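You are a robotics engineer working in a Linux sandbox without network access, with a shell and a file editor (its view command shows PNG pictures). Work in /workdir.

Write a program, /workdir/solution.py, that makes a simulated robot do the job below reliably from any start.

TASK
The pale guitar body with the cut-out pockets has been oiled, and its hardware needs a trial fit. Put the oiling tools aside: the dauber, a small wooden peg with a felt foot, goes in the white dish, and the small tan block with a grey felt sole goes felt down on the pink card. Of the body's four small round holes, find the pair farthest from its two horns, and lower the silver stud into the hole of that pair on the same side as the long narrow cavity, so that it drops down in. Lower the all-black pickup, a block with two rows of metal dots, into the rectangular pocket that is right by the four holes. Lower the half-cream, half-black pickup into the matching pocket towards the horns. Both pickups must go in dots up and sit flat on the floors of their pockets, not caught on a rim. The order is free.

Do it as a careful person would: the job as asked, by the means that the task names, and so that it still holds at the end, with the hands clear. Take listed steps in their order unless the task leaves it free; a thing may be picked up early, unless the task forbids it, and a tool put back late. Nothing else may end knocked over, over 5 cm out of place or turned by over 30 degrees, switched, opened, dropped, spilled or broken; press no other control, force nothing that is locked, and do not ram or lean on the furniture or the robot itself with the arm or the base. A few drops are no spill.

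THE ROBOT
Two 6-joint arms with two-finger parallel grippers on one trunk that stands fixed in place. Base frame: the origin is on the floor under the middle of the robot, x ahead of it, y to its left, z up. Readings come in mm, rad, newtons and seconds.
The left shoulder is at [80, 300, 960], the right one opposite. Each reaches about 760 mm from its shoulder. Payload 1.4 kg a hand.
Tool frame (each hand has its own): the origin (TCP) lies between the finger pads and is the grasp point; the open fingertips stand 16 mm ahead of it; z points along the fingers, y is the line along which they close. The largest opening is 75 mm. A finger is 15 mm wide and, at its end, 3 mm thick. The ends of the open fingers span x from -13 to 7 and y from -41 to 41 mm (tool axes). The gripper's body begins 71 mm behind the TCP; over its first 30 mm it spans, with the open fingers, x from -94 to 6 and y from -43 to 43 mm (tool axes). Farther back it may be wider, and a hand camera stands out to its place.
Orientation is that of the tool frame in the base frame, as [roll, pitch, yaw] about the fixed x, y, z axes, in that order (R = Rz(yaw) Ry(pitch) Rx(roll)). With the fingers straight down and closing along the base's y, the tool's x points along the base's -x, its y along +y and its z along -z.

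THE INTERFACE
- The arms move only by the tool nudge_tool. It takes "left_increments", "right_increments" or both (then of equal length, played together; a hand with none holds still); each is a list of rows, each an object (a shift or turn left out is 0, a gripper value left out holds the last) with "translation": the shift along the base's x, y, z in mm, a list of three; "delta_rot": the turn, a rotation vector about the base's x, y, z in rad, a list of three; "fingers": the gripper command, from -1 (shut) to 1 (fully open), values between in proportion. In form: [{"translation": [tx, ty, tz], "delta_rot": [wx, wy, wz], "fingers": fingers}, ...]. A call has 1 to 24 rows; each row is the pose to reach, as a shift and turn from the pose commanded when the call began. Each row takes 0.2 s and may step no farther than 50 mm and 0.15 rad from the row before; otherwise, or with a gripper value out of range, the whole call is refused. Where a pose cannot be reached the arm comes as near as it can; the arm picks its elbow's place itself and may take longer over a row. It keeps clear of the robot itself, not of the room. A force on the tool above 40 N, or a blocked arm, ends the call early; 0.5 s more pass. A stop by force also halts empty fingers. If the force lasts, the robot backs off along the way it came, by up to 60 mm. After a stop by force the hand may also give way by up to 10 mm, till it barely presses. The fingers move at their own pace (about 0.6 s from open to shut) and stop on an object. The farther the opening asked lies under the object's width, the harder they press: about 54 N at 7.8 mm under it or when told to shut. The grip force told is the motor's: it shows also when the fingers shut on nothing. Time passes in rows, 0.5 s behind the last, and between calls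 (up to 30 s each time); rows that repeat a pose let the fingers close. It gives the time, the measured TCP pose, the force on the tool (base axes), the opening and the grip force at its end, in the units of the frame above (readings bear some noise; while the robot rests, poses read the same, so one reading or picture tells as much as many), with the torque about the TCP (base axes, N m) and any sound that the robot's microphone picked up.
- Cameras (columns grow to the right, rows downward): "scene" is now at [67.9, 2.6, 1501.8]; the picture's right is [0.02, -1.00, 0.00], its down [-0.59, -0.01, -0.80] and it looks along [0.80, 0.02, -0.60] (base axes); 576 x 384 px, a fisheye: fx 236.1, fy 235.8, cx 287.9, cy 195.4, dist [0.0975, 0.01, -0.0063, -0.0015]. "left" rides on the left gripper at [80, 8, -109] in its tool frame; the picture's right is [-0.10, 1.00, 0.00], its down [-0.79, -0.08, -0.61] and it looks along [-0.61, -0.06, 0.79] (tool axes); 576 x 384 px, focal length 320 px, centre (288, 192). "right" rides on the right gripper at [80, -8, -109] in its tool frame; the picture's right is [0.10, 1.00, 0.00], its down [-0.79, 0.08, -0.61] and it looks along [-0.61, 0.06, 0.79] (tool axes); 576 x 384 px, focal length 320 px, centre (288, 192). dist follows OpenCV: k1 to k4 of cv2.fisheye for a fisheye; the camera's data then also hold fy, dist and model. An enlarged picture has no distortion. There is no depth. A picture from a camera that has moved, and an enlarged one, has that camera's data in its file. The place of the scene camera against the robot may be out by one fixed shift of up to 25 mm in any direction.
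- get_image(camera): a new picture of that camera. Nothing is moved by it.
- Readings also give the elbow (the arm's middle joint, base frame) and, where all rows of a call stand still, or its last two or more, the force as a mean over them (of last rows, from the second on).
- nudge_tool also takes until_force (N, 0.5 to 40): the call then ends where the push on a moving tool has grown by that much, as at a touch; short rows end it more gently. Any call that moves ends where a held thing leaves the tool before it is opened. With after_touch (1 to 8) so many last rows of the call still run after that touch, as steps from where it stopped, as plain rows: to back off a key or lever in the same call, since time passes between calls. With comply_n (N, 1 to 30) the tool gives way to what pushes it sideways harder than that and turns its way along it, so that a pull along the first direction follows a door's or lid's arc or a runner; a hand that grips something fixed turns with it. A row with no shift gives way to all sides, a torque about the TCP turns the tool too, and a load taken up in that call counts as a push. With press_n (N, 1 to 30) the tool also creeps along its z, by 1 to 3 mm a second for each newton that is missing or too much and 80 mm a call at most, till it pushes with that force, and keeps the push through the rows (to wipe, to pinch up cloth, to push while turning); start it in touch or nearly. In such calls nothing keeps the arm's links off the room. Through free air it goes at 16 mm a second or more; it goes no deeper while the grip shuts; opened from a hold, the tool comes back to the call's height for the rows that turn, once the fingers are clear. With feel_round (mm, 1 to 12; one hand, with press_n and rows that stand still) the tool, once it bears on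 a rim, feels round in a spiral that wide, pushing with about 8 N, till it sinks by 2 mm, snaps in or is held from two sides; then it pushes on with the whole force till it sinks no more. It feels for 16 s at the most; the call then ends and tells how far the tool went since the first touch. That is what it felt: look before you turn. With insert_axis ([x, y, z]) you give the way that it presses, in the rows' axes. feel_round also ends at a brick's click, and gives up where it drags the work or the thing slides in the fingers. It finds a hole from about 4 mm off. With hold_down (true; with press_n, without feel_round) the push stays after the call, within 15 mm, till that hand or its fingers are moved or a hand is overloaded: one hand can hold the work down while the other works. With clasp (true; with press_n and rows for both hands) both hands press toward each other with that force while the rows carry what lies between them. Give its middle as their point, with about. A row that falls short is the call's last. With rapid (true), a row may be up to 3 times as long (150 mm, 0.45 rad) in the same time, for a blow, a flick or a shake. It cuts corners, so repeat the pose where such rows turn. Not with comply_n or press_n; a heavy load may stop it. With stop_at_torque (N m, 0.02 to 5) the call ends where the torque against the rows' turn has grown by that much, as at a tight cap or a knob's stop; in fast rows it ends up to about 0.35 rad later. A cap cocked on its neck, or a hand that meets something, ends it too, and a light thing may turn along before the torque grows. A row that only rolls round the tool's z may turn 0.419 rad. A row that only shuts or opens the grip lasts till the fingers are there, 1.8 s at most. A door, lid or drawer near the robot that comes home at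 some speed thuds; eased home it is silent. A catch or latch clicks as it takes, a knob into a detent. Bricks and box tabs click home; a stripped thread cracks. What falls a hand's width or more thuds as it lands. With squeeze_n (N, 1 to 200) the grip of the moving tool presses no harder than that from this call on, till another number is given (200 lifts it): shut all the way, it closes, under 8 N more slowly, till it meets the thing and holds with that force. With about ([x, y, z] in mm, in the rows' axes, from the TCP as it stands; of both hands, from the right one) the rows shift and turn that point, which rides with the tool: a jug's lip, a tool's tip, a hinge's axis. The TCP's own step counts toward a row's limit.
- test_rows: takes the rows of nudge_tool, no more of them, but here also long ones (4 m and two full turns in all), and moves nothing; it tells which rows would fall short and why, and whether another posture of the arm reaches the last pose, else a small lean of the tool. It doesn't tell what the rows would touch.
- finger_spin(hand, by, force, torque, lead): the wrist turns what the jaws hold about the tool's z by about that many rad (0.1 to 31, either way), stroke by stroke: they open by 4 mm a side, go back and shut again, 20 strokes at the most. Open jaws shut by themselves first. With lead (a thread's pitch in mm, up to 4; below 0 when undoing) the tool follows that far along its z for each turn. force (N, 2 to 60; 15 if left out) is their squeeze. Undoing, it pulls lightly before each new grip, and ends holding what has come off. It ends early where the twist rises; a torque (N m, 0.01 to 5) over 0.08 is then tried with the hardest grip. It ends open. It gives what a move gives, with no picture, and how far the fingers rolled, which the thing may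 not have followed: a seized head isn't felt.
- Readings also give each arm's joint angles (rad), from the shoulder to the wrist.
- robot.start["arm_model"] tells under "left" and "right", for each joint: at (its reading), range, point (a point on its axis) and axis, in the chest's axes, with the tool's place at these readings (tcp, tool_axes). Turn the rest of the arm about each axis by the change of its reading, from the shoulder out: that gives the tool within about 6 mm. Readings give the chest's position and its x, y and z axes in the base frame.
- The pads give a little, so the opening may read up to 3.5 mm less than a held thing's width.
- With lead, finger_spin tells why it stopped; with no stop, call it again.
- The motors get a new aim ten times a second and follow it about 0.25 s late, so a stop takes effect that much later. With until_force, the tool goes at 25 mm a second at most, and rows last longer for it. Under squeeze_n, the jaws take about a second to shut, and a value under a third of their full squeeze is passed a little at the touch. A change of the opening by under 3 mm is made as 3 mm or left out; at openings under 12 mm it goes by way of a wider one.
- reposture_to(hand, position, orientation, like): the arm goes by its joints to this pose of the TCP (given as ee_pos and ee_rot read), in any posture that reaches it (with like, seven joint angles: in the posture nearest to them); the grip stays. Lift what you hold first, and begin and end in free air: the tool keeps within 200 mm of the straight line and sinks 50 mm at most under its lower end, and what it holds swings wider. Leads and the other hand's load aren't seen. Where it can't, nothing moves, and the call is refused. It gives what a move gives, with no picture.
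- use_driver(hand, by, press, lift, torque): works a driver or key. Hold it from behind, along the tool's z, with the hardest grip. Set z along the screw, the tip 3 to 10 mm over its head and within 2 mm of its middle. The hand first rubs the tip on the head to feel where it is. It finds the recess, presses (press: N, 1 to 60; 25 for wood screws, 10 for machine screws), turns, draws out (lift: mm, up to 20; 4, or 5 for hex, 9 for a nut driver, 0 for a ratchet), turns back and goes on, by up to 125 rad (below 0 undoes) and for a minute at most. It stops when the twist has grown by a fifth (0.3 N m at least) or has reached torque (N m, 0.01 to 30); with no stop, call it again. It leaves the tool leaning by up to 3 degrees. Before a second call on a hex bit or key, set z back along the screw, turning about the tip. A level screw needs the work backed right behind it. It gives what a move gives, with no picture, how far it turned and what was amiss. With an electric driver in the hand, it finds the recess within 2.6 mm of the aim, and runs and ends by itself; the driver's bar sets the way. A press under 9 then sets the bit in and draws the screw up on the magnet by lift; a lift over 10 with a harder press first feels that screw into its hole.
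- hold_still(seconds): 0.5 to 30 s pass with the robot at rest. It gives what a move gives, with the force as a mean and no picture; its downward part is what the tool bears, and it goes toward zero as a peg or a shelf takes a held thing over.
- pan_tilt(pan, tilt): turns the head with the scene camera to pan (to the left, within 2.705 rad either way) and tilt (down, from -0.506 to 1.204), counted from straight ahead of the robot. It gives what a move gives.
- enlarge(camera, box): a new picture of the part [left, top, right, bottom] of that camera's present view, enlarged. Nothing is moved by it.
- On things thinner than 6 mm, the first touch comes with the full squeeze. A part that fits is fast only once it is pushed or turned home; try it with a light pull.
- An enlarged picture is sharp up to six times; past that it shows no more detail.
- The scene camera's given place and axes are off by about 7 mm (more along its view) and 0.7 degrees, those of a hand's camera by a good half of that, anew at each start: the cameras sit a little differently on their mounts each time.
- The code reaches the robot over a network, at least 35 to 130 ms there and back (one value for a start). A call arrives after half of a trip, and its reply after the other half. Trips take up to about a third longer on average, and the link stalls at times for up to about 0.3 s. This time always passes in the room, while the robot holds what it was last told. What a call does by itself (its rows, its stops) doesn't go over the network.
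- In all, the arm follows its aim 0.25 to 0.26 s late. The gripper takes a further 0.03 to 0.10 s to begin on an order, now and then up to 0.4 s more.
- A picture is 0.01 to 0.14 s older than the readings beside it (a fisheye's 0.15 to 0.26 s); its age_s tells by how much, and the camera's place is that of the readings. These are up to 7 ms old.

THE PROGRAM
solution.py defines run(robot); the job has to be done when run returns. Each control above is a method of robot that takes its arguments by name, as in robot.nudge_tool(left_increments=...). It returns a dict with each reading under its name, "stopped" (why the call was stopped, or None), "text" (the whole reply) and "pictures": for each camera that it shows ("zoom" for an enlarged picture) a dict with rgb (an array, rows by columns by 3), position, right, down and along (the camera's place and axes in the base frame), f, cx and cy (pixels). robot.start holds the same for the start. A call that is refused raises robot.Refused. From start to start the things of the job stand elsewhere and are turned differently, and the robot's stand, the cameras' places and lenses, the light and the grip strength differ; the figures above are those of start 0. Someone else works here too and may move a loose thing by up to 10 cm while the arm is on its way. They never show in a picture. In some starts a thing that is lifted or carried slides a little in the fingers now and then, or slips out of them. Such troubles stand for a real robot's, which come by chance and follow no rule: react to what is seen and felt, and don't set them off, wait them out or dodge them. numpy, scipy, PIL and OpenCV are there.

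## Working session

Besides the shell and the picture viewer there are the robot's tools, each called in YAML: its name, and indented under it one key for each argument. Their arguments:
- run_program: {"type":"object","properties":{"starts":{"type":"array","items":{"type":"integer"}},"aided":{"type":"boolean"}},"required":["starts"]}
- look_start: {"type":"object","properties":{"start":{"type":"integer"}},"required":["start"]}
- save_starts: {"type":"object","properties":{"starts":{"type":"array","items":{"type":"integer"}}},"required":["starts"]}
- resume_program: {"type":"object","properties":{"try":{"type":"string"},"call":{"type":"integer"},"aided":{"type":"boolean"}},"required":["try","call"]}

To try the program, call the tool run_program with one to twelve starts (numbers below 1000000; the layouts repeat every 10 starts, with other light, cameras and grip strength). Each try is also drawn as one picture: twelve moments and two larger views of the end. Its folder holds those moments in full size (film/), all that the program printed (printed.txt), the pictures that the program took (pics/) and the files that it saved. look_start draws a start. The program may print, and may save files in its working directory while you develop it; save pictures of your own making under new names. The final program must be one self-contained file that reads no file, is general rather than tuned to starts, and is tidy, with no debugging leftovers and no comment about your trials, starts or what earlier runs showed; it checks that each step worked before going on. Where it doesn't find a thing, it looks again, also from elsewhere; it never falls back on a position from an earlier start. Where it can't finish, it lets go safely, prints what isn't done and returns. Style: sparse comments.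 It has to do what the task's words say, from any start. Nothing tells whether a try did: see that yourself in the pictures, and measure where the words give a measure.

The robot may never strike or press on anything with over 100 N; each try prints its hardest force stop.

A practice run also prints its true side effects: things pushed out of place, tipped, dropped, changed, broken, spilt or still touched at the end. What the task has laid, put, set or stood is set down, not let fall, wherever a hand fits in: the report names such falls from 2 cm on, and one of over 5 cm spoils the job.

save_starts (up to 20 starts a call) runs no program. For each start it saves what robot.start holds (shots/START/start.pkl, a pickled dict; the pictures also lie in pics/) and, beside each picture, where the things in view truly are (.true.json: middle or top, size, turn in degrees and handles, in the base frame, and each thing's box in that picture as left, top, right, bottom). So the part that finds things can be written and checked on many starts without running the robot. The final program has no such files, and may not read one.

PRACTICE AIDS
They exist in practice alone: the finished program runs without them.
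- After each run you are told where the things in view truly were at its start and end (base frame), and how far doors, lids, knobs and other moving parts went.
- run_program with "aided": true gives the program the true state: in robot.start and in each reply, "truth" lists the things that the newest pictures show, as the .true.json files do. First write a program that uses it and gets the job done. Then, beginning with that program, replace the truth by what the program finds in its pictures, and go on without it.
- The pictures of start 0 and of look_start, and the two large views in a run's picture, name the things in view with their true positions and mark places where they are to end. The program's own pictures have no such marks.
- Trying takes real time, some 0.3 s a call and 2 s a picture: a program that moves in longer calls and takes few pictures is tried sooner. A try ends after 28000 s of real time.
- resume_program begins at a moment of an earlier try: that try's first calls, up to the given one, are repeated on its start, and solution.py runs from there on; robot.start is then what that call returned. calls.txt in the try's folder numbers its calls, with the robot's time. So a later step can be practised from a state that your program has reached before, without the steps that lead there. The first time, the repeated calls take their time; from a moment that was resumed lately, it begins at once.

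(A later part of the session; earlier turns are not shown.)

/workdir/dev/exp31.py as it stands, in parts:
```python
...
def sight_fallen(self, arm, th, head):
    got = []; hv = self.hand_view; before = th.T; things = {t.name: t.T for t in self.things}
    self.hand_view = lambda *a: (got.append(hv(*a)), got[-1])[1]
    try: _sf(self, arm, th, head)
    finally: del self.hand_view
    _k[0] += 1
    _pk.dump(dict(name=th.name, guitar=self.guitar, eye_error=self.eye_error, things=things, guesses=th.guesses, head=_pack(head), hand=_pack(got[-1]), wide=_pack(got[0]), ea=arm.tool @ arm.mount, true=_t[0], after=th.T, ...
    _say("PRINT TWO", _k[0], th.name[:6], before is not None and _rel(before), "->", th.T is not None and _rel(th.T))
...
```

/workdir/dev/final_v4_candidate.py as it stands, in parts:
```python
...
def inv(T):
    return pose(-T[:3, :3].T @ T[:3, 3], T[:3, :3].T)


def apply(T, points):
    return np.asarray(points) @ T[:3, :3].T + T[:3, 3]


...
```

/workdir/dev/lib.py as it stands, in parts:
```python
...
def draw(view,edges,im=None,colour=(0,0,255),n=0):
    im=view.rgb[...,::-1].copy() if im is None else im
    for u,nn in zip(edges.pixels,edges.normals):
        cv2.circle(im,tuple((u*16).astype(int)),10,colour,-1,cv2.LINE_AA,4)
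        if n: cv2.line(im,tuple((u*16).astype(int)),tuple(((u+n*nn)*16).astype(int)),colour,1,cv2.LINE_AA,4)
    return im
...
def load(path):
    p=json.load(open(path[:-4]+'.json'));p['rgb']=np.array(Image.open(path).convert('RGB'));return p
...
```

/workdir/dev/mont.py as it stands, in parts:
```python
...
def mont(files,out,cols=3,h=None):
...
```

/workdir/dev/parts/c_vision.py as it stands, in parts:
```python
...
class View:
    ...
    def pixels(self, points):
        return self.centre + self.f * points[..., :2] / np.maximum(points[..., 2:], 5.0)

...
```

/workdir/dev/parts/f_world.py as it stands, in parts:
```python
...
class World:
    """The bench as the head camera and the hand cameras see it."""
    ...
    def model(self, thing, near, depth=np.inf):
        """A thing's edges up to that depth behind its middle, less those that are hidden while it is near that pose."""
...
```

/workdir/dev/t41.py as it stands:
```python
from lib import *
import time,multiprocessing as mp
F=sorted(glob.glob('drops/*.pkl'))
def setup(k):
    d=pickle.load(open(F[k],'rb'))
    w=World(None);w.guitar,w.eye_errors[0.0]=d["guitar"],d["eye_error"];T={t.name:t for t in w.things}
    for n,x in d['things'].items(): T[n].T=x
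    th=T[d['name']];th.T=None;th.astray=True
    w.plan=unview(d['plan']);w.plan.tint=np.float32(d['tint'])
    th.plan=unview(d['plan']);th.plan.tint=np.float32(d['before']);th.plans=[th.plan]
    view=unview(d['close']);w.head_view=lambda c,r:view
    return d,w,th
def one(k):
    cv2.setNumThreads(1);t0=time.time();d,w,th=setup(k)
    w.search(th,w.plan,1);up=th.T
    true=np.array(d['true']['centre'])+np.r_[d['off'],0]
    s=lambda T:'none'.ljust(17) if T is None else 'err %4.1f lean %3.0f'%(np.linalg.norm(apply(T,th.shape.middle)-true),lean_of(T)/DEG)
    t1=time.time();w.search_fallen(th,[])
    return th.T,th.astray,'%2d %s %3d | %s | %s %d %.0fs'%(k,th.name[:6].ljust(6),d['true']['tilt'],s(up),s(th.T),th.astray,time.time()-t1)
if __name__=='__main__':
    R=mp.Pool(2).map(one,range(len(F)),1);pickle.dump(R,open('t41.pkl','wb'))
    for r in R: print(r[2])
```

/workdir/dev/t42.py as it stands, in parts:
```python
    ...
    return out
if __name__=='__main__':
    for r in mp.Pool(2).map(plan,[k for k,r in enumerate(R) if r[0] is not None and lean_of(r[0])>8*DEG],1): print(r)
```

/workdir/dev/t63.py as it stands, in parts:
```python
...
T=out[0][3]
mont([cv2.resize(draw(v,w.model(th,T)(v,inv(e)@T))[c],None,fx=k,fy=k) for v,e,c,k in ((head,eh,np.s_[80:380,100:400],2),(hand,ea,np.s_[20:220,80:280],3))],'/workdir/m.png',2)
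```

```bash
cd /workdir && cp dev/final_v4_candidate.py solution.py && for s in 210 212 213 215 218 219; do echo "=== $s"; grep "^PRINT\|^choose" runs/078_start$s/trace.txt | sed 's/^PRINT //' | cut -c1-190 | tail -n +3; done
```

```text
=== 210
choose cream and black pickup ('right', '0.1 0.1', '[-117.2 -212.1  -18.4] head -0.6 tilt 42.5 roll 0.0', '[-10.  -97.2  17.6] head 0.4 tilt 42.5 roll 0.0', False)
DROP
the cream and black pickup slipped out of the fingers
FALLEN cream  [ -58.9 -181.8  -10.1] yaw -33.2 lean 159.4 True 
TWO 1 cream  [ -58.9 -181.8  -10.1] yaw -33.2 lean 159.4 -> [ -52.4 -184.9  -17. ] yaw -33.1 lean 159.4
the stud is not to be seen
choose cream and black pickup ('right', '1.0 0.0', '[ -56.8 -179.4  -13. ] head -33.4 tilt 57.5 roll 20.6', None, False)
LAY [-144.3 -264.    -0.9] head -95.1 tilt 30.0 roll -0.0 
FALLEN cream  [-141.8 -260.1   -8.9] yaw -24.5 lean 89.8 True 
FALLEN stud [ -30.1 -219.3  -37.2] yaw -13.8 lean 87.0 True 
TWO 2 cream  [-141.8 -260.1   -8.9] yaw -24.5 lean 89.8 -> [-141.  -241.3   -7.2] yaw -24.6 lean 89.9
TWO 3 stud [ -30.1 -219.3  -37.2] yaw -13.8 lean 87.0 -> [ -30.3 -219.5  -37.7] yaw -17.7 lean 80.1
choose cream and black pickup ('right', '0.1 0.0', '[-142.  -251.5   -0. ] head -95.3 tilt 20.0 roll 0.3', None, False)
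LAY [-133.9 -362.8  -20.3] head 48.2 tilt 50.0 roll 0.0 
FALLEN cream  [-124.9 -356.9  -23.4] yaw 49.0 lean 179.6 True 
TWO 4 cream  [-124.9 -356.9  -23.4] yaw 49.0 lean 179.6 -> [-122.4 -358.3  -25.8] yaw -128.6 lean 177.3
choose cream and black pickup ('right', '1.4 0.0', '[-127.  -354.3  -21.6] head -38.6 tilt 50.0 roll 2.4', None, False)
LAY [-143.7 -232.6  -16.6] head -90.9 tilt 35.0 roll -0.0 
FALLEN cream  [-143.9 -228.6  -24.8] yaw -1.0 lean 90.3 True 
TWO 5 cream  [-143.9 -228.6  -24.8] yaw -1.0 lean 90.3 -> [-144.3 -228.4  -24.4] yaw -1.4 lean 90.1
choose cream and black pickup ('right', '0.2 0.0', '[-144.  -219.5  -14.3] head 88.6 tilt 10.0 roll 0.7', None, False)
LAY [-133.9 -362.8  -22.2] head 48.2 tilt 50.0 roll 0.0 
FALLEN cream  [-123.8 -352.1  -42. ] yaw -43.0 lean 0.0 False 
choose cream and black pickup ('right', '0.5 0.4', '[-128.  -348.1  -18.3] head -43.0 tilt 42.5 roll 0.0', '[-10.  -97.2  17.6] head 0.4 tilt 42.5 roll 0.0', False)
choose black pickup ('left', '0.5 0.3', '[-54.9 329.6 -17.9] head -68.7 tilt 37.5 roll -0.0', '[-113.5  150.    24.1] head 19.1 tilt 37.5 roll 0.0', '[-108.3  151.8    0. ] yaw 19.1 lean 0.0
choose black pickup ('right', '0.3 0.3', '[-114.3  150.4   22.8] head 18.9 tilt 50.0 roll 0.0', '[-11.7   1.2  16.9] head 0.5 tilt 50.0 roll 0.0', False)
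DROP
the black pickup slipped out of the fingers
FALLEN black  [-41.8  50.1   0. ] yaw 5.5 lean 0.0 False 
choose black pickup ('right', '0.6 0.6', '[-48.1  49.5  22.9] head 5.5 tilt 50.0 roll 0.0', '[-11.7   1.2  16.9] head 0.5 tilt 50.0 roll 0.0', False)
DROP
the black pickup slipped out of the fingers
FALLEN black  [-43.3  48.1   0. ] yaw 3.3 lean 0.0 False 
choose black pickup ('right', '0.9 0.9', '[-49.6  47.7  22.9] head 3.3 tilt 50.0 roll 0.0', '[-11.7   1.2  16.9] head 0.5 tilt 50.0 roll 0.0', False)
Everything is in place.
=== 212
the felt block is not where it was
choose felt block ('left', '0.4 0.3', '[-62.7 133.5  28.3] head 0.3 tilt 30.0 roll -0.0', '[-24.5 491.9 -11.7] head 30.3 tilt 30.0 roll -0.0', False)
choose cream and black pickup ('right', '0.0 0.0', '[-116.  -212.1  -17.2] head -0.5 tilt 30.0 roll -0.0', '[ -9.  -97.2  18.8] head 0.4 tilt 30.0 roll -0.0', False)
DROP
the cream and black pickup slipped out of the fingers
FALLEN cream  [ -56.9 -208.6  -23.5] yaw -122.6 lean 179.8 True 
TWO 1 cream  [ -56.9 -208.6  -23.5] yaw -122.6 lean 179.8 -> [ -57.5 -208.   -22.7] yaw -122.6 lean 179.8
the stud is not to be seen
choose cream and black pickup ('right', '0.9 0.0', '[ -62.8 -204.6  -18.6] head -32.6 tilt 50.0 roll -0.2', None, False)
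LAY [-143.7 -288.2  -18.6] head 83.0 tilt 40.0 roll -0.0 
FALLEN cream  [-150.8 -292.   -22.1] yaw 168.8 lean 89.7 True 
FALLEN stud [ -18.5 -195.5  -40.8] yaw -18.5 lean 18.4 True 
TWO 2 cream  [-150.8 -292.   -22.1] yaw 168.8 lean 89.7 -> [-146.4 -293.6  -24.1] yaw 173.0 lean 90.2
TWO 3 stud [ -18.5 -195.5  -40.8] yaw -18.5 lean 18.4 -> [ -20.  -195.4  -38.5] yaw 47.1 lean 83.7
choose cream and black pickup ('right', '0.6 0.0', '[-147.6 -303.7   -7. ] head -97.0 tilt 20.0 roll 0.1', None, False)
LAY [-142.6 -243.7  -22.3] head -0.2 tilt 50.0 roll -0.0 
FALLEN cream  [-121.6 -245.7  -42. ] yaw -90.5 lean 0.0 False 
choose cream and black pickup ('right', '2.0 0.3', '[-121.7 -250.5  -17.2] head 89.5 tilt 30.0 roll 0.0', '[ -9.  -97.2  18.8] head 0.4 tilt 30.0 roll -0.0', False)
choose black pickup ('left', '0.6 0.5', '[-95.3 365.2 -19.7] head 40.8 tilt 55.0 roll -0.0', '[-12.    1.2  16.3] head 0.5 tilt 55.0 roll -0.0', False)
DROP
the black pickup slipped out of the fingers
FALLEN black  [-3.4 82.9  0. ] yaw 7.8 lean 0.0 False 
choose black pickup ('right', '0.3 0.3', '[-9.7 82.1 22.9] head 7.8 tilt 50.0 roll -0.0', '[-11.7   1.2  16.9] head 0.5 tilt 50.0 roll -0.0', False)
DROP
the black pickup slipped out of the fingers
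FALLEN black  [-2.6 85.   0. ] yaw 7.9 lean 0.0 False 
choose black pickup ('right', '0.6 0.6', '[-8.9 84.1 22.9] head 7.9 tilt 50.0 roll -0.0', '[-11.7   1.2  16.9] head 0.5 tilt 50.0 roll -0.0', False)
Everything is in place.
=== 213
choose cream and black pickup ('right', '0.2 0.2', '[-117.4 -211.8  -18.9] head -0.6 tilt 47.5 roll 0.0', '[-10.4 -97.2  17.1] head 0.4 tilt 47.5 roll 0.0', False)
DROP
the cream and black pickup slipped out of the fingers
FALLEN cream  [ -80.  -213.7  -23.4] yaw 20.4 lean 179.6 True 
TWO 1 cream  [ -80.  -213.7  -23.4] yaw 20.4 lean 179.6 -> [ -81.2 -213.2  -21.9] yaw 20.3 lean 179.6
the stud is not to be seen
choose cream and black pickup ('right', '0.6 0.0', '[ -84.8 -214.5  -15. ] head 20.3 tilt 20.0 roll 0.4', None, False)
LAY [-138.3 -410.8  -16.7] head 49.1 tilt 20.0 roll 0.0 the right arm was stopped: stopped in row 4 (right hand): the held thing left the tool; the commanded pose is now the measured one
the right arm was stopped: stopped in row 4 (right hand): the held thing left the tool; the commanded pose is now the measured one
the cream and black pickup slipped out of the fingers
the right arm was stopped: stopped in row 1 (right hand): the held thing left the tool; the commanded pose is now the measured one
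FALLEN cream  [ -83.  -212.3  -23.1] yaw 6.9 lean 178.7 True 
FALLEN stud [  -0.  -240.8  -34.5] yaw -175.4 lean 91.9 True 
TWO 2 cream  [ -83.  -212.3  -23.1] yaw 6.9 lean 178.7 -> [ -83.8 -211.5  -21.8] yaw 6.7 lean 179.8
TWO 3 stud [  -0.  -240.8  -34.5] yaw -175.4 lean 91.9 -> [   1.9 -206.   -39.1] yaw -25.3 lean 66.9
choose cream and black pickup ('right', '0.6 0.0', '[ -87.6 -211.9  -14.9] head 6.7 tilt 20.0 roll 0.2', None, False)
LAY [-138.3 -410.9  -16.7] head 49.1 tilt 20.0 roll 0.0 
FALLEN cream  [-134.1 -408.6  -23.2] yaw 49.1 lean 179.4 True 
TWO 4 cream  [-134.1 -408.6  -23.2] yaw 49.1 lean 179.4 -> [-134.4 -408.   -21.8] yaw -130.3 lean 178.2
choose cream and black pickup ('right', '1.6 0.0', '[-136.7 -410.5  -18.6] head -130.3 tilt 40.0 roll -1.8', None, False)
LAY [-138.6 -258.4   -5.6] head -63.0 tilt 50.0 roll -0.0 the right arm was stopped: stopped in row 4 (right hand): the held thing left the tool; the commanded pose is now the measured one
the right arm was stopped: stopped in row 4 (right hand): the held thing left the tool; the commanded pose is now the measured one
the cream and black pickup slipped out of the fingers
FALLEN cream  [-136.6 -403.9  -23.5] yaw 30.5 lean 179.9 True 
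TWO 5 cream  [-136.6 -403.9  -23.5] yaw 30.5 lean 179.9 -> [-137.9 -402.5  -21.6] yaw -149.0 lean 179.5
choose cream and black pickup ('right', '0.3 0.0', '[-139.3 -400.1  -18.2] head -59.0 tilt 10.0 roll 0.4', None, False)
LAY [-138.4 -264.1  -20.1] head 2.0 tilt 10.0 roll 0.0 
FALLEN cream  [-133.7 -264.7  -23.4] yaw 92.2 lean 179.7 True 
TWO 6 cream  [-133.7 -264.7  -23.4] yaw 92.2 lean 179.7 -> [-134.8 -264.   -22. ] yaw -87.9 lean 179.2
choose cream and black pickup ('right', '0.3 0.0', '[-137.6 -264.1  -18.5] head 2.1 tilt 10.0 roll 0.2', None, False)
LAY [-138.4 -359.6  -19.9] head -10.1 tilt 10.0 roll 0.0 
FALLEN cream  [-133.2 -361.4  -23.5] yaw 80.0 lean 179.8 True 
TWO 7 cream  [-133.2 -361.4  -23.5] yaw 80.0 lean 179.8 -> [-134.4 -359.9  -21. ] yaw -99.7 lean 179.3
choose cream and black pickup ('right', '0.3 0.0', '[-136.9 -359.4  -17.6] head -9.7 tilt 10.0 roll 0.3', None, False)
LAY [-138.4 -264.1  -20. ] head 2.0 tilt 10.0 roll 0.0 
FALLEN cream  [-134.5 -264.6  -23.4] yaw 92.3 lean 179.7 True 
TWO 8 cream  [-134.5 -264.6  -23.4] yaw 92.3 lean 179.7 -> [-135.6 -263.8  -22.1] yaw 91.9 lean 179.6
choose cream and black pickup ('right', '0.3 0.0', '[-138.3 -263.9  -18.6] head 1.9 tilt 10.0 roll -0.3', None, False)
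LAY [-138.4 -359.6  -20.1] head -10.1 tilt 10.0 roll 0.0 
FALLEN cream  [-134.6 -362.   -23.4] yaw 79.8 lean 179.7 True 
TWO 9 cream  [-134.6 -362.   -23.4] yaw 79.8 lean 179.7 -> [-136.1 -360.   -20.5] yaw -99.5 lean 179.0
choose cream and black pickup ('right', '0.3 0.0', '[-138.6 -359.6  -17.1] head -9.5 tilt 10.0 roll 0.2', None, False)
LAY [-138.4 -264.1  -19.9] head 2.0 tilt 10.0 roll 0.0 
FALLEN cream  [-132.2 -265.3  -23.4] yaw 91.7 lean 179.6 True 
TWO 10 cream  [-132.2 -265.3  -23.4] yaw 91.7 lean 179.6 -> [-132.9 -264.6  -21.9] yaw 91.7 lean 179.3
choose cream and black pickup ('right', '0.3 0.0', '[-135.7 -264.6  -18.5] head 1.7 tilt 10.0 roll 0.3', None, False)
LAY [-138.4 -359.6  -20. ] head -10.1 tilt 10.0 roll 0.0 
FALLEN cream  [-135.1 -360.8  -23.5] yaw 79.9 lean 179.8 True 
TWO 11 cream  [-135.1 -360.8  -23.5] yaw 79.9 lean 179.8 -> [-135.8 -359.3  -20.3] yaw 79.9 lean 177.6
choose cream and black pickup ('right', '1.3 0.0', '[-142.6 -358.   -16.7] head -10.1 tilt 55.0 roll 0.1', None, False)
LAY [-135.7 -265.   -13.7] head -88.0 tilt 20.0 roll -0.0 
FALLEN cream  [-134.6 -270.7  -24.7] yaw -0.6 lean 90.7 True 
TWO 12 cream  [-134.6 -270.7  -24.7] yaw -0.6 lean 90.7 -> [-133.9 -269.2  -25. ] yaw 2.7 lean 89.2
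choose cream and black pickup ('right', '1.0 0.0', '[-134.3 -260.3  -17.7] head -267.3 tilt 10.0 roll 0.7', None, False)
LAY [-139.9 -412.8  -23.9] head 49.1 tilt 50.0 roll 0.0 
FALLEN cream  [-132.8 -408.4  -42. ] yaw -42.1 lean 0.0 False 
choose black pickup ('left', '0.6 0.7', '[-37.2 409.5 -19.5] head 5.0 tilt 52.5 roll 0.0', '[-25.9   1.1  16.6] head 0.5 tilt 52.5 roll 0.0', False)
DROP
the black pickup slipped out of the fingers
FALLEN black  [ 6.2 69.2 -0. ] yaw 1.4 lean 0.0 False 
choose black pickup ('left', '1.0 1.0', '[-14.3  68.7  22.6] head 1.4 tilt 52.5 roll 0.0', '[-25.9   1.1  16.6] head 0.5 tilt 52.5 roll 0.0', False)
DROP
the black pickup slipped out of the fingers
FALLEN black  [ 1.3 61.8 -0. ] yaw 1.5 lean 0.0 False 
choose black pickup ('left', '1.3 1.1', '[-5.3 61.7 22.3] head 1.5 tilt 55.0 roll 0.0', '[-12.    1.2  16.3] head 0.5 tilt 55.0 roll 0.0', False)
Not in place: cream and black pickup
=== 215
choose dauber ('right', '0.3 0.3', '[  -9.4 -106.4   26.9] head 13.4 tilt 35.0 roll -0.0', '[  11.7 -373.    19.3] head -14.3 tilt 35.0 roll -0.0', False)
choose felt block ('left', '0.0 0.6', '[-40.4 197.7  28.1] head -0.9 tilt 32.5 roll -0.0', '[-123.8  482.2  -11.9] head 86.3 tilt 32.5 roll 0.0', False)
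choose cream and black pickup ('right', '0.0 0.0', '[-116.2 -212.   -17.2] head -0.6 tilt 30.0 roll -0.0', '[ -9.  -97.2  18.8] head 0.4 tilt 30.0 roll -0.0', False)
DROP
the cream and black pickup slipped out of the fingers
FALLEN cream  [ -46.1 -177.9   -8.3] yaw -44.9 lean 94.2 True 
the stud is not to be seen
choose cream and black pickup ('right', '0.0 0.0', '[ -54.4 -183.5   -2.4] head -40.2 tilt 10.8 roll 4.2', None, False)
the cream and black pickup is not where it was
FALLEN cream  [ -45.3 -178.2  -10.3] yaw -43.2 lean 93.9 True 
FALLEN stud [  19.  -250.1  -37.2] yaw -161.6 lean 87.3 True 
TWO 1 stud [  19.  -250.1  -37.2] yaw -161.6 lean 87.3 -> [  18.5 -249.6  -36.5] yaw -161.4 lean 86.5
choose cream and black pickup ('right', '0.0 0.0', '[ -53.5 -183.9   -4.3] head -40.1 tilt 10.7 roll 3.9', None, False)
the cream and black pickup is not where it was
FALLEN cream  [ -45.4 -178.7   -8.8] yaw -44.6 lean 93.3 True 
choose cream and black pickup ('right', '0.0 0.0', '[ -53.8 -184.1   -2.7] head -41.1 tilt 10.5 roll 3.3', None, False)
the cream and black pickup is not where it was
FALLEN cream  [ -45.9 -177.9   -8.4] yaw -44.5 lean 93.9 True 
choose cream and black pickup ('right', '0.0 0.0', '[ -54.1 -183.5   -2.4] head -40.1 tilt 10.7 roll 3.9', None, False)
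LAY [-143.5 -271.3  -17.7] head -95.1 tilt 40.0 roll -0.0 
FALLEN cream  [-128.1 -248.7  -24.7] yaw -97.7 lean 90.7 True 
TWO 2 cream  [-128.1 -248.7  -24.7] yaw -97.7 lean 90.7 -> [-146.2 -246.2  -26.1] yaw -97.9 lean 87.5
choose cream and black pickup ('right', '0.5 0.0', '[-138.6 -247.2   -8.7] head -7.9 tilt 0.4 roll -0.4', None, False)
the cream and black pickup is not where it was
FALLEN cream  [ -86.5 -282.4  -24.6] yaw -97.6 lean 90.7 True 
TWO 3 cream  [ -86.5 -282.4  -24.6] yaw -97.6 lean 90.7 -> [ -86.7 -282.   -23.9] yaw -98.2 lean 90.2
choose cream and black pickup ('right', '0.7 0.0', '[-101.  -279.9   -9.1] head -8.2 tilt 35.0 roll -0.7', None, False)
LAY [-142.4 -239.4  -21.4] head -90.5 tilt 40.0 roll -0.0 
FALLEN cream  [-139.3 -222.8  -42. ] yaw -179.7 lean 0.0 False 
choose cream and black pickup ('right', '0.3 0.3', '[-144.1 -222.8  -17.2] head 0.3 tilt 30.0 roll -0.0', '[ -9.  -97.2  18.8] head 0.4 tilt 30.0 roll -0.0', False)
choose black pickup ('left', '0.2 0.3', '[-99.9 370.5 -17.2] head 36.5 tilt 30.0 roll 0.0', '[-111.9  151.6   24.8] head 18.4 tilt 30.0 roll -0.0', '[-107.3  153.1   -0. ] yaw 18.4 lean 0.0'
choose black pickup ('right', '0.1 0.1', '[-111.3  152.3   23.9] head 18.6 tilt 40.0 roll -0.0', '[-11.    1.3  17.9] head 0.5 tilt 40.0 roll -0.0', False)
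DROP
the black pickup slipped out of the fingers
FALLEN black  [-38.9  47.1   0. ] yaw 8.0 lean 0.0 False 
choose black pickup ('right', '0.4 0.4', '[-44.5  46.3  23.9] head 8.0 tilt 40.0 roll -0.0', '[-11.    1.3  17.9] head 0.5 tilt 40.0 roll -0.0', False)
DROP
the black pickup slipped out of the fingers
FALLEN black  [-38.7  45.2   0. ] yaw 7.9 lean 0.0 False 
choose black pickup ('right', '0.7 0.7', '[-44.2  44.4  23.9] head 7.9 tilt 40.0 roll -0.0', '[-11.    1.3  17.9] head 0.5 tilt 40.0 roll -0.0', False)
Everything is in place.
=== 218
choose cream and black pickup ('right', '0.0 0.1', '[-116.7 -212.   -17.6] head -0.6 tilt 35.0 roll 0.0', '[ -9.4 -97.2  18.4] head 0.4 tilt 35.0 roll 0.0', False)
DROP
the cream and black pickup slipped out of the fingers
FALLEN cream  [ -49.4 -208.1  -13.8] yaw 3.8 lean 178.2 True 
the stud is not to be seen
choose cream and black pickup ('right', '0.4 0.0', '[ -55.8 -208.3  -19.6] head 3.8 tilt 50.0 roll 1.7', None, False)
LAY [-143.9 -344.4   -2.6] head -99.6 tilt 40.0 roll -0.0 
FALLEN cream  [-141.3 -348.2   -8.9] yaw 160.4 lean 89.9 True 
FALLEN stud [  59.5 -177.1  -37.6] yaw 18.3 lean 86.1 True 
TWO 1 cream  [-141.3 -348.2   -8.9] yaw 160.4 lean 89.9 -> [-142.  -347.7   -8.1] yaw -169.6 lean 90.1
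TWO 2 stud [  59.5 -177.1  -37.6] yaw 18.3 lean 86.1 -> [  58.6 -177.5  -38.9] yaw 12.7 lean 84.0
choose cream and black pickup ('right', '0.2 0.0', '[-140.  -337.1    1.9] head 79.6 tilt 25.0 roll 0.3', None, False)
LAY [-100.6 -293.8  -21.9] head -2.3 tilt 50.0 roll 0.0 
FALLEN cream  [ -83.1 -294.4  -42. ] yaw 1.0 lean 0.0 False 
choose cream and black pickup ('right', '0.3 0.4', '[ -88.4 -294.5  -17.6] head 1.0 tilt 35.0 roll 0.0', '[ -9.4 -97.2  18.4] head 0.4 tilt 35.0 roll 0.0', False)
choose black pickup ('left', '0.7 0.3', '[ -8.8 363.2 -18.9] head -60.0 tilt 47.5 roll 0.0', '[-11.6   1.2  17.1] head 0.5 tilt 47.5 roll 0.0', False)
DROP
the black pickup slipped out of the fingers
FALLEN black  [ 5.1 67.2 -0. ] yaw 172.2 lean 0.0 False 
choose black pickup ('left', '0.5 0.6', '[-1.  68.  23.1] head -7.8 tilt 47.5 roll 0.0', '[-11.6   1.2  17.1] head 0.5 tilt 47.5 roll 0.0', False)
DROP
the black pickup slipped out of the fingers
FALLEN black  [-0.7 55.  -0. ] yaw -4.8 lean 0.0 False 
choose black pickup ('left', '0.9 0.9', '[-6.9 55.5 23.1] head -4.8 tilt 47.5 roll 0.0', '[-11.6   1.2  17.1] head 0.5 tilt 47.5 roll 0.0', False)
FALLEN stud [  59.5 -177.1  -37.6] yaw 18.3 lean 86.0 True 
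TWO 3 stud [  59.5 -177.1  -37.6] yaw 18.3 lean 86.0 -> [  59.6 -177.5  -40.4] yaw 12.3 lean 81.7
Everything is in place.
=== 219
choose cream and black pickup ('right', '0.0 0.0', '[-116.2 -212.1  -17.2] head -0.5 tilt 30.0 roll 0.0', '[ -9.  -97.2  18.8] head 0.4 tilt 30.0 roll 0.0', False)
DROP
the cream and black pickup slipped out of the fingers
FALLEN cream  [ -55.6 -186.5  -12.6] yaw 22.7 lean 169.2 True 
the stud is not to be seen
choose cream and black pickup ('right', '0.6 0.0', '[ -57.2 -180.3  -11.8] head -67.3 tilt 46.0 roll 10.6', None, False)
LAY [-143.3 -245.9  -19. ] head -90.8 tilt 45.0 roll -0.0 
FALLEN cream  [-141.  -256.4  -42. ] yaw 0.2 lean 0.0 False 
FALLEN stud [  -9.  -206.9  -37.6] yaw -5.7 lean 86.3 True 
TWO 1 stud [  -9.  -206.9  -37.6] yaw -5.7 lean 86.3 -> [  -8.8 -207.2  -37.9] yaw -6.2 lean 86.6
choose cream and black pickup ('right', '0.3 0.3', '[-145.8 -256.4  -17.2] head 0.2 tilt 30.0 roll 0.0', '[ -9.  -97.2  18.8] head 0.4 tilt 30.0 roll 0.0', False)
choose black pickup ('left', '0.6 0.3', '[-97.4 349.8 -17.2] head -69.9 tilt 30.0 roll -0.0', '[-114.4  150.    24.8] head 19.2 tilt 30.0 roll 0.0', '[-109.9  151.5    0. ] yaw 19.2 lean 0.0
the black pickup is not where it was
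choose black pickup ('left', '0.6 0.6', '[-54.1 298.  -17.9] head 17.4 tilt 37.5 roll 0.0', '[-39.4  74.7  24.1] head -50.8 tilt 37.5 roll 0.0', '[-36.   70.5   0. ] yaw 39.2 lean 0.0')
choose black pickup ('right', '0.0 0.1', '[-40.   67.6  24.1] head 39.9 tilt 37.5 roll 0.0', '[-10.9   1.3  18.1] head 0.5 tilt 37.5 roll 0.0', False)
DROP
the black pickup slipped out of the fingers
FALLEN black  [-28.3  51.    0. ] yaw 27.8 lean 0.0 False 
choose black pickup ('right', '0.3 0.4', '[-33.1  48.5  24.1] head 27.8 tilt 37.5 roll 0.0', '[-10.9   1.3  18.1] head 0.5 tilt 37.5 roll 0.0', False)
DROP
the black pickup slipped out of the fingers
FALLEN black  [-29.9  50.9   0. ] yaw 27.9 lean 0.0 False 
choose black pickup ('right', '0.6 0.7', '[-34.7  48.4  24.1] head 27.9 tilt 37.5 roll 0.0', '[-10.9   1.3  18.1] head 0.5 tilt 37.5 roll 0.0', False)
Everything is in place.
```

```bash
cd /workdir && grep -n -A14 "FALLEN cream  \[ -46.1" runs/078_start215/trace.txt | cut -c1-200; echo ...; grep -n -B3 -A25 "the stud is not to be seen" runs/078_start215/trace.txt | cut -c1-170 | tail -26; ls runs/078*/two_* | wc -l
```

```text
181:PRINT FALLEN cream  [ -46.1 -177.9   -8.3] yaw -44.9 lean 94.2 True 
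182-inspect black pickup #69 share 0.80 hits 241 moved(cam) [ 0.  -0.1  0. ] [-0.  0.  0.] [-96.  373.4 -42. ] yaw 36.6 lean 0.0
183-inspect stud #70 share 0.51 hits 18 moved(cam) [ 1.7  1.5 -1.4] [ 0. -0.  0.] [ -23.8 -195.   -42. ] yaw -1.6 lean 0.0
184-inspect stud #71 share 0.22 hits 9 moved(cam) [ 0.3  6.3 -6. ] [ 0. -0.  0.] [-55.8  84.4 -26. ] yaw -0.0 lean 0.0
185-inspect stud #72 share 0.35 hits 28 moved(cam) [ 0.   0.1 -0.1] [-0. -0.  0.] [-104.3  340.6  -42. ] yaw -1.6 lean 0.0
186-inspect stud #73 share 0.45 hits 25 moved(cam) [ 1.9 -2.   1.9] [-0.  0. -0.] [-268.7 -595.2  -42. ] yaw -1.6 lean 0.0
187-inspect stud #74 share 0.45 hits 26 moved(cam) [ 2.5  2.  -1.9] [-0. -0.  0.] [224.3 642.6 -42. ] yaw -1.6 lean 0.0
188-inspect stud #75 share 0.47 hits 37 moved(cam) [ 2.9 -2.3  2.2] [ 0.  0. -0.] [-125.3  367.1  -42. ] yaw -1.6 lean 0.0
189-inspect stud #76 share 0.40 hits 32 moved(cam) [-4.4 -5.2  4.9] [-0. -0.  0.] [-113.7  345.4  -42. ] yaw -1.6 lean 0.0
190-inspect stud #77 share 0.41 hits 29 moved(cam) [-0.1  0.1 -0.1] [ 0.  0. -0.] [316.8  30.8 -42. ] yaw -1.6 lean 0.0
191-inspect white dish #78 share 0.87 hits 167 moved(cam) [ 0. -0.  0.] [-0. -0.  0.] [  16.9 -374.3  -42.1] yaw -1.6 lean 0.0
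192-inspect pink card #79 share 1.00 hits 229 moved(cam) [-0. -0.  0.] [-0.  0.  0.] [-123.5  487.2  -42.1] yaw -3.7 lean 0.0
193-survey #80 share 1.00 hits 1304 moved(cam) [ -5.7  -0.2 -17. ] [ 0.5 -0.3  0.2] [591.6 -52.1 942. ] 
194-inspect stud #81 share 0.26 hits 10 moved(cam) [-3.2  6.1 -5.9] [ 0. -0.  0.] [-56.1  85.2 -26. ] yaw -0.0 lean 0.0
195-inspect stud #82 share 0.42 hits 23 moved(cam) [-0.6  0.2 -0.2] [-0. -0.  0.] [ -24.7 -140.7  -31. ] yaw -1.6 lean 0.0
...
256:PRINT the stud is not to be seen
257-choose cream and black pickup ('right', '0.0 0.0', '[ -54.4 -183.5   -2.4] head -40.2 tilt 10.8 roll 4.2', None, False)
258-    send r 21 t 377.9 miss [-2.6  1.6  3.1] gap 36.1 F [-4.5, -0.5, -1.3] room 0.31 [ -62.6 -182.3   71.8] head -39.9 tilt 15.7 roll 7.8  
259-    send r 4 t 379.4 miss [1.  0.3 1. ] gap 36.1 F [3.3, 0.2, 2.9] room 0.27 [ -59.3 -181.3   53.6] head -40.2 tilt 12.8 roll 5.8  
260-  guitar True #131 share 0.95 hits 160 moved(cam) [-2.7 -3.3 -1.1] [-0.3 -0.1 -0.1] tool [ -55.3 -181.2   54.9] head -40.2 tilt 12.5 roll 5.9
261-  thing cream and black pickup #132 share 0.57 hits 312 moved(cam) [3.7 1.1 2.3] [ 0.7  0.5 -4.1] [ -46.1 -177.9   -8.3] yaw -44.9 lean 94.2 False 
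262-take the cream and black pickup is not where it was
263-PRINT the cream and black pickup is not where it was
264-    send r 4 t 383.5 miss [ 0.5 -0.1 -6.3] gap 36.1 F [1.1, -0.3, -1.9] room 0.32 [ -61.1 -179.9   98.7] head -39.6 tilt 19.4 roll 11.1  
265-    send r 21 t 388.3 miss [-1.  -2.8  3.8] gap 36.1 F [2.0, -1.0, 0.6] room 0.92 [-272.3 -495.9  159.3] head -52.4 tilt 34.4 roll 3.8  
266-survey #133 share 1.00 hits 1325 moved(cam) [-0.1 -0.  -0. ] [0. 0. 0.] [591.6 -52.  942. ] 
267-inspect dauber #134 share 0.96 hits 97 moved(cam) [-0.  0. -0.] [-0.  0. -0.] [  18.8 -376.8  -38.5] yaw -29.5 lean 0.0
268-inspect felt block #135 share 0.96 hits 167 moved(cam) [-0.2 -0.1  0.1] [ 0. -0. -0.] [-122.7  489.3  -40. ] yaw 176.9 lean 0.0
269-inspect cream and black pickup #136 share 0.15 hits 41 moved(cam) [-0.6 -3.8  3.7] [-0.   1.9  2. ] [  1.1 -96.7 -18. ] yaw -2.4 lean 0.0
270-PRINT FALLEN cream  [ -45.3 -178.2  -10.3] yaw -43.2 lean 93.9 True 
271-inspect black pickup #137 share 0.82 hits 247 moved(cam) [-0.1  0.1 -0.1] [ 0. -0. -0.] [-96.1 373.5 -42. ] yaw 36.7 lean 0.0
272-inspect stud #138 share 0.25 hits 10 moved(cam) [-0.3  6.7 -6.4] [ 0. -0.  0.] [-56.2  85.  -26. ] yaw 0.0 lean 0.0
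273-inspect stud #139 share 0.47 hits 27 moved(cam) [-6.1  0.3 -0.4] [-0.  0. -0.] [-273.5 -582.5  -42. ] yaw -1.6 lean 0.0
274-inspect stud #140 share 0.33 hits 21 moved(cam) [ 0.6  0.8 -0.7] [-0. -0.  0.] [318.2 398.1 -42. ] yaw -1.6 lean 0.0
275-inspect stud #141 share 0.43 hits 25 moved(cam) [ 2.8  1.7 -1.6] [-0. -0.  0.] [224.6 642.5 -42. ] yaw -1.6 lean 0.0
276-inspect stud #142 share 0.57 hits 44 moved(cam) [ 2.7 -2.9  2.8] [-0.  0. -0.] [-113.3  375.7  -42. ] yaw -1.6 lean 0.0
277-PRINT FALLEN stud [  19.  -250.1  -37.2] yaw -161.6 lean 87.3 True 
278-inspect white dish #143 share 0.91 hits 173 moved(cam) [ 0.  0. -0.] [-0. -0.  0.] [  16.9 -374.4  -42.1] yaw -1.6 lean 0.0
279-inspect pink card #144 share 1.00 hits 228 moved(cam) [-0.1 -0.1  0.1] [-0. -0. -0.] [-123.4  487.3  -42.1] yaw -3.7 lean 0.0
280-    send r 24 t 452.6 miss [1.  3.6 2.9] gap 75.0 F [-13.3, 0.4, -6.4] room 0.20 [   7.2 -244.    80.6] head 58.9 tilt 27.9 roll -14.7  
281-    send r 4 t 454.1 miss [ 0.7 -0.5 -4. ] gap 75.0 F [-5.6, 0.2, -2.9] room 0.24 [   6.9 -245.5   49.8] head 59.4 tilt 24.6 roll -11.8  
27
```

```bash
cd /workdir/dev && cat > t65.py <<'E'
from t42 import *
FS=[f for f in sorted(glob.glob('/workdir/runs/078*/two_*.pkl')) if 'pickup' in pickle.load(open(f,'rb'))['name']]
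def get(f):
    d=pickle.load(open(f,'rb'));w=World(None);w.guitar,w.eye_errors[0.0]=d['guitar'],d['eye_error']
    for t in w.things: t.T=d['things'][t.name]
    th=next(t for t in w.things if t.name==d['name']);th.astray=True;th.guesses=d['guesses']
    return d,w,th,unview(d['head']),unview(d['hand'])
def crop(w,th,v,e,Ts):
    im=v.rgb[...,::-1].copy()
    for T,c in zip(Ts,((255,128,0),(0,0,255))): im=draw(v,w.model(th,T)(v,inv(e)@T),im,c)
    p=v.pixels(apply(inv(e)@Ts[-1],th.shape.points));m=p.mean(0);r=max(np.ptp(p,axis=0).max()*.7,40)
    return cv2.resize(cv2.getRectSubPix(im,(int(2*r),)*2,tuple(map(float,m))),(300,300),interpolation=cv2.INTER_AREA)
if __name__=='__main__':
    ims=[]
    for f in FS:
        d,w,th,head,hand=get(f)
        if not any(k in f for k in ('210/two_1','210/two_2','212/two_2','215/two_2','218/two_1','213/two_12')): continue
        for Ts in ([th.T],[d['after']]):
            ims+=[crop(w,th,head,head.told@w.eye_error,Ts),crop(w,th,hand,d['ea'],Ts)]
        cv2.putText(ims[-4],f[-15:],(3,14),0,.5,(0,0,255))
    mont(ims,'/workdir/m.png',4)
E
python3 t65.py
```

```text
(no output)
```

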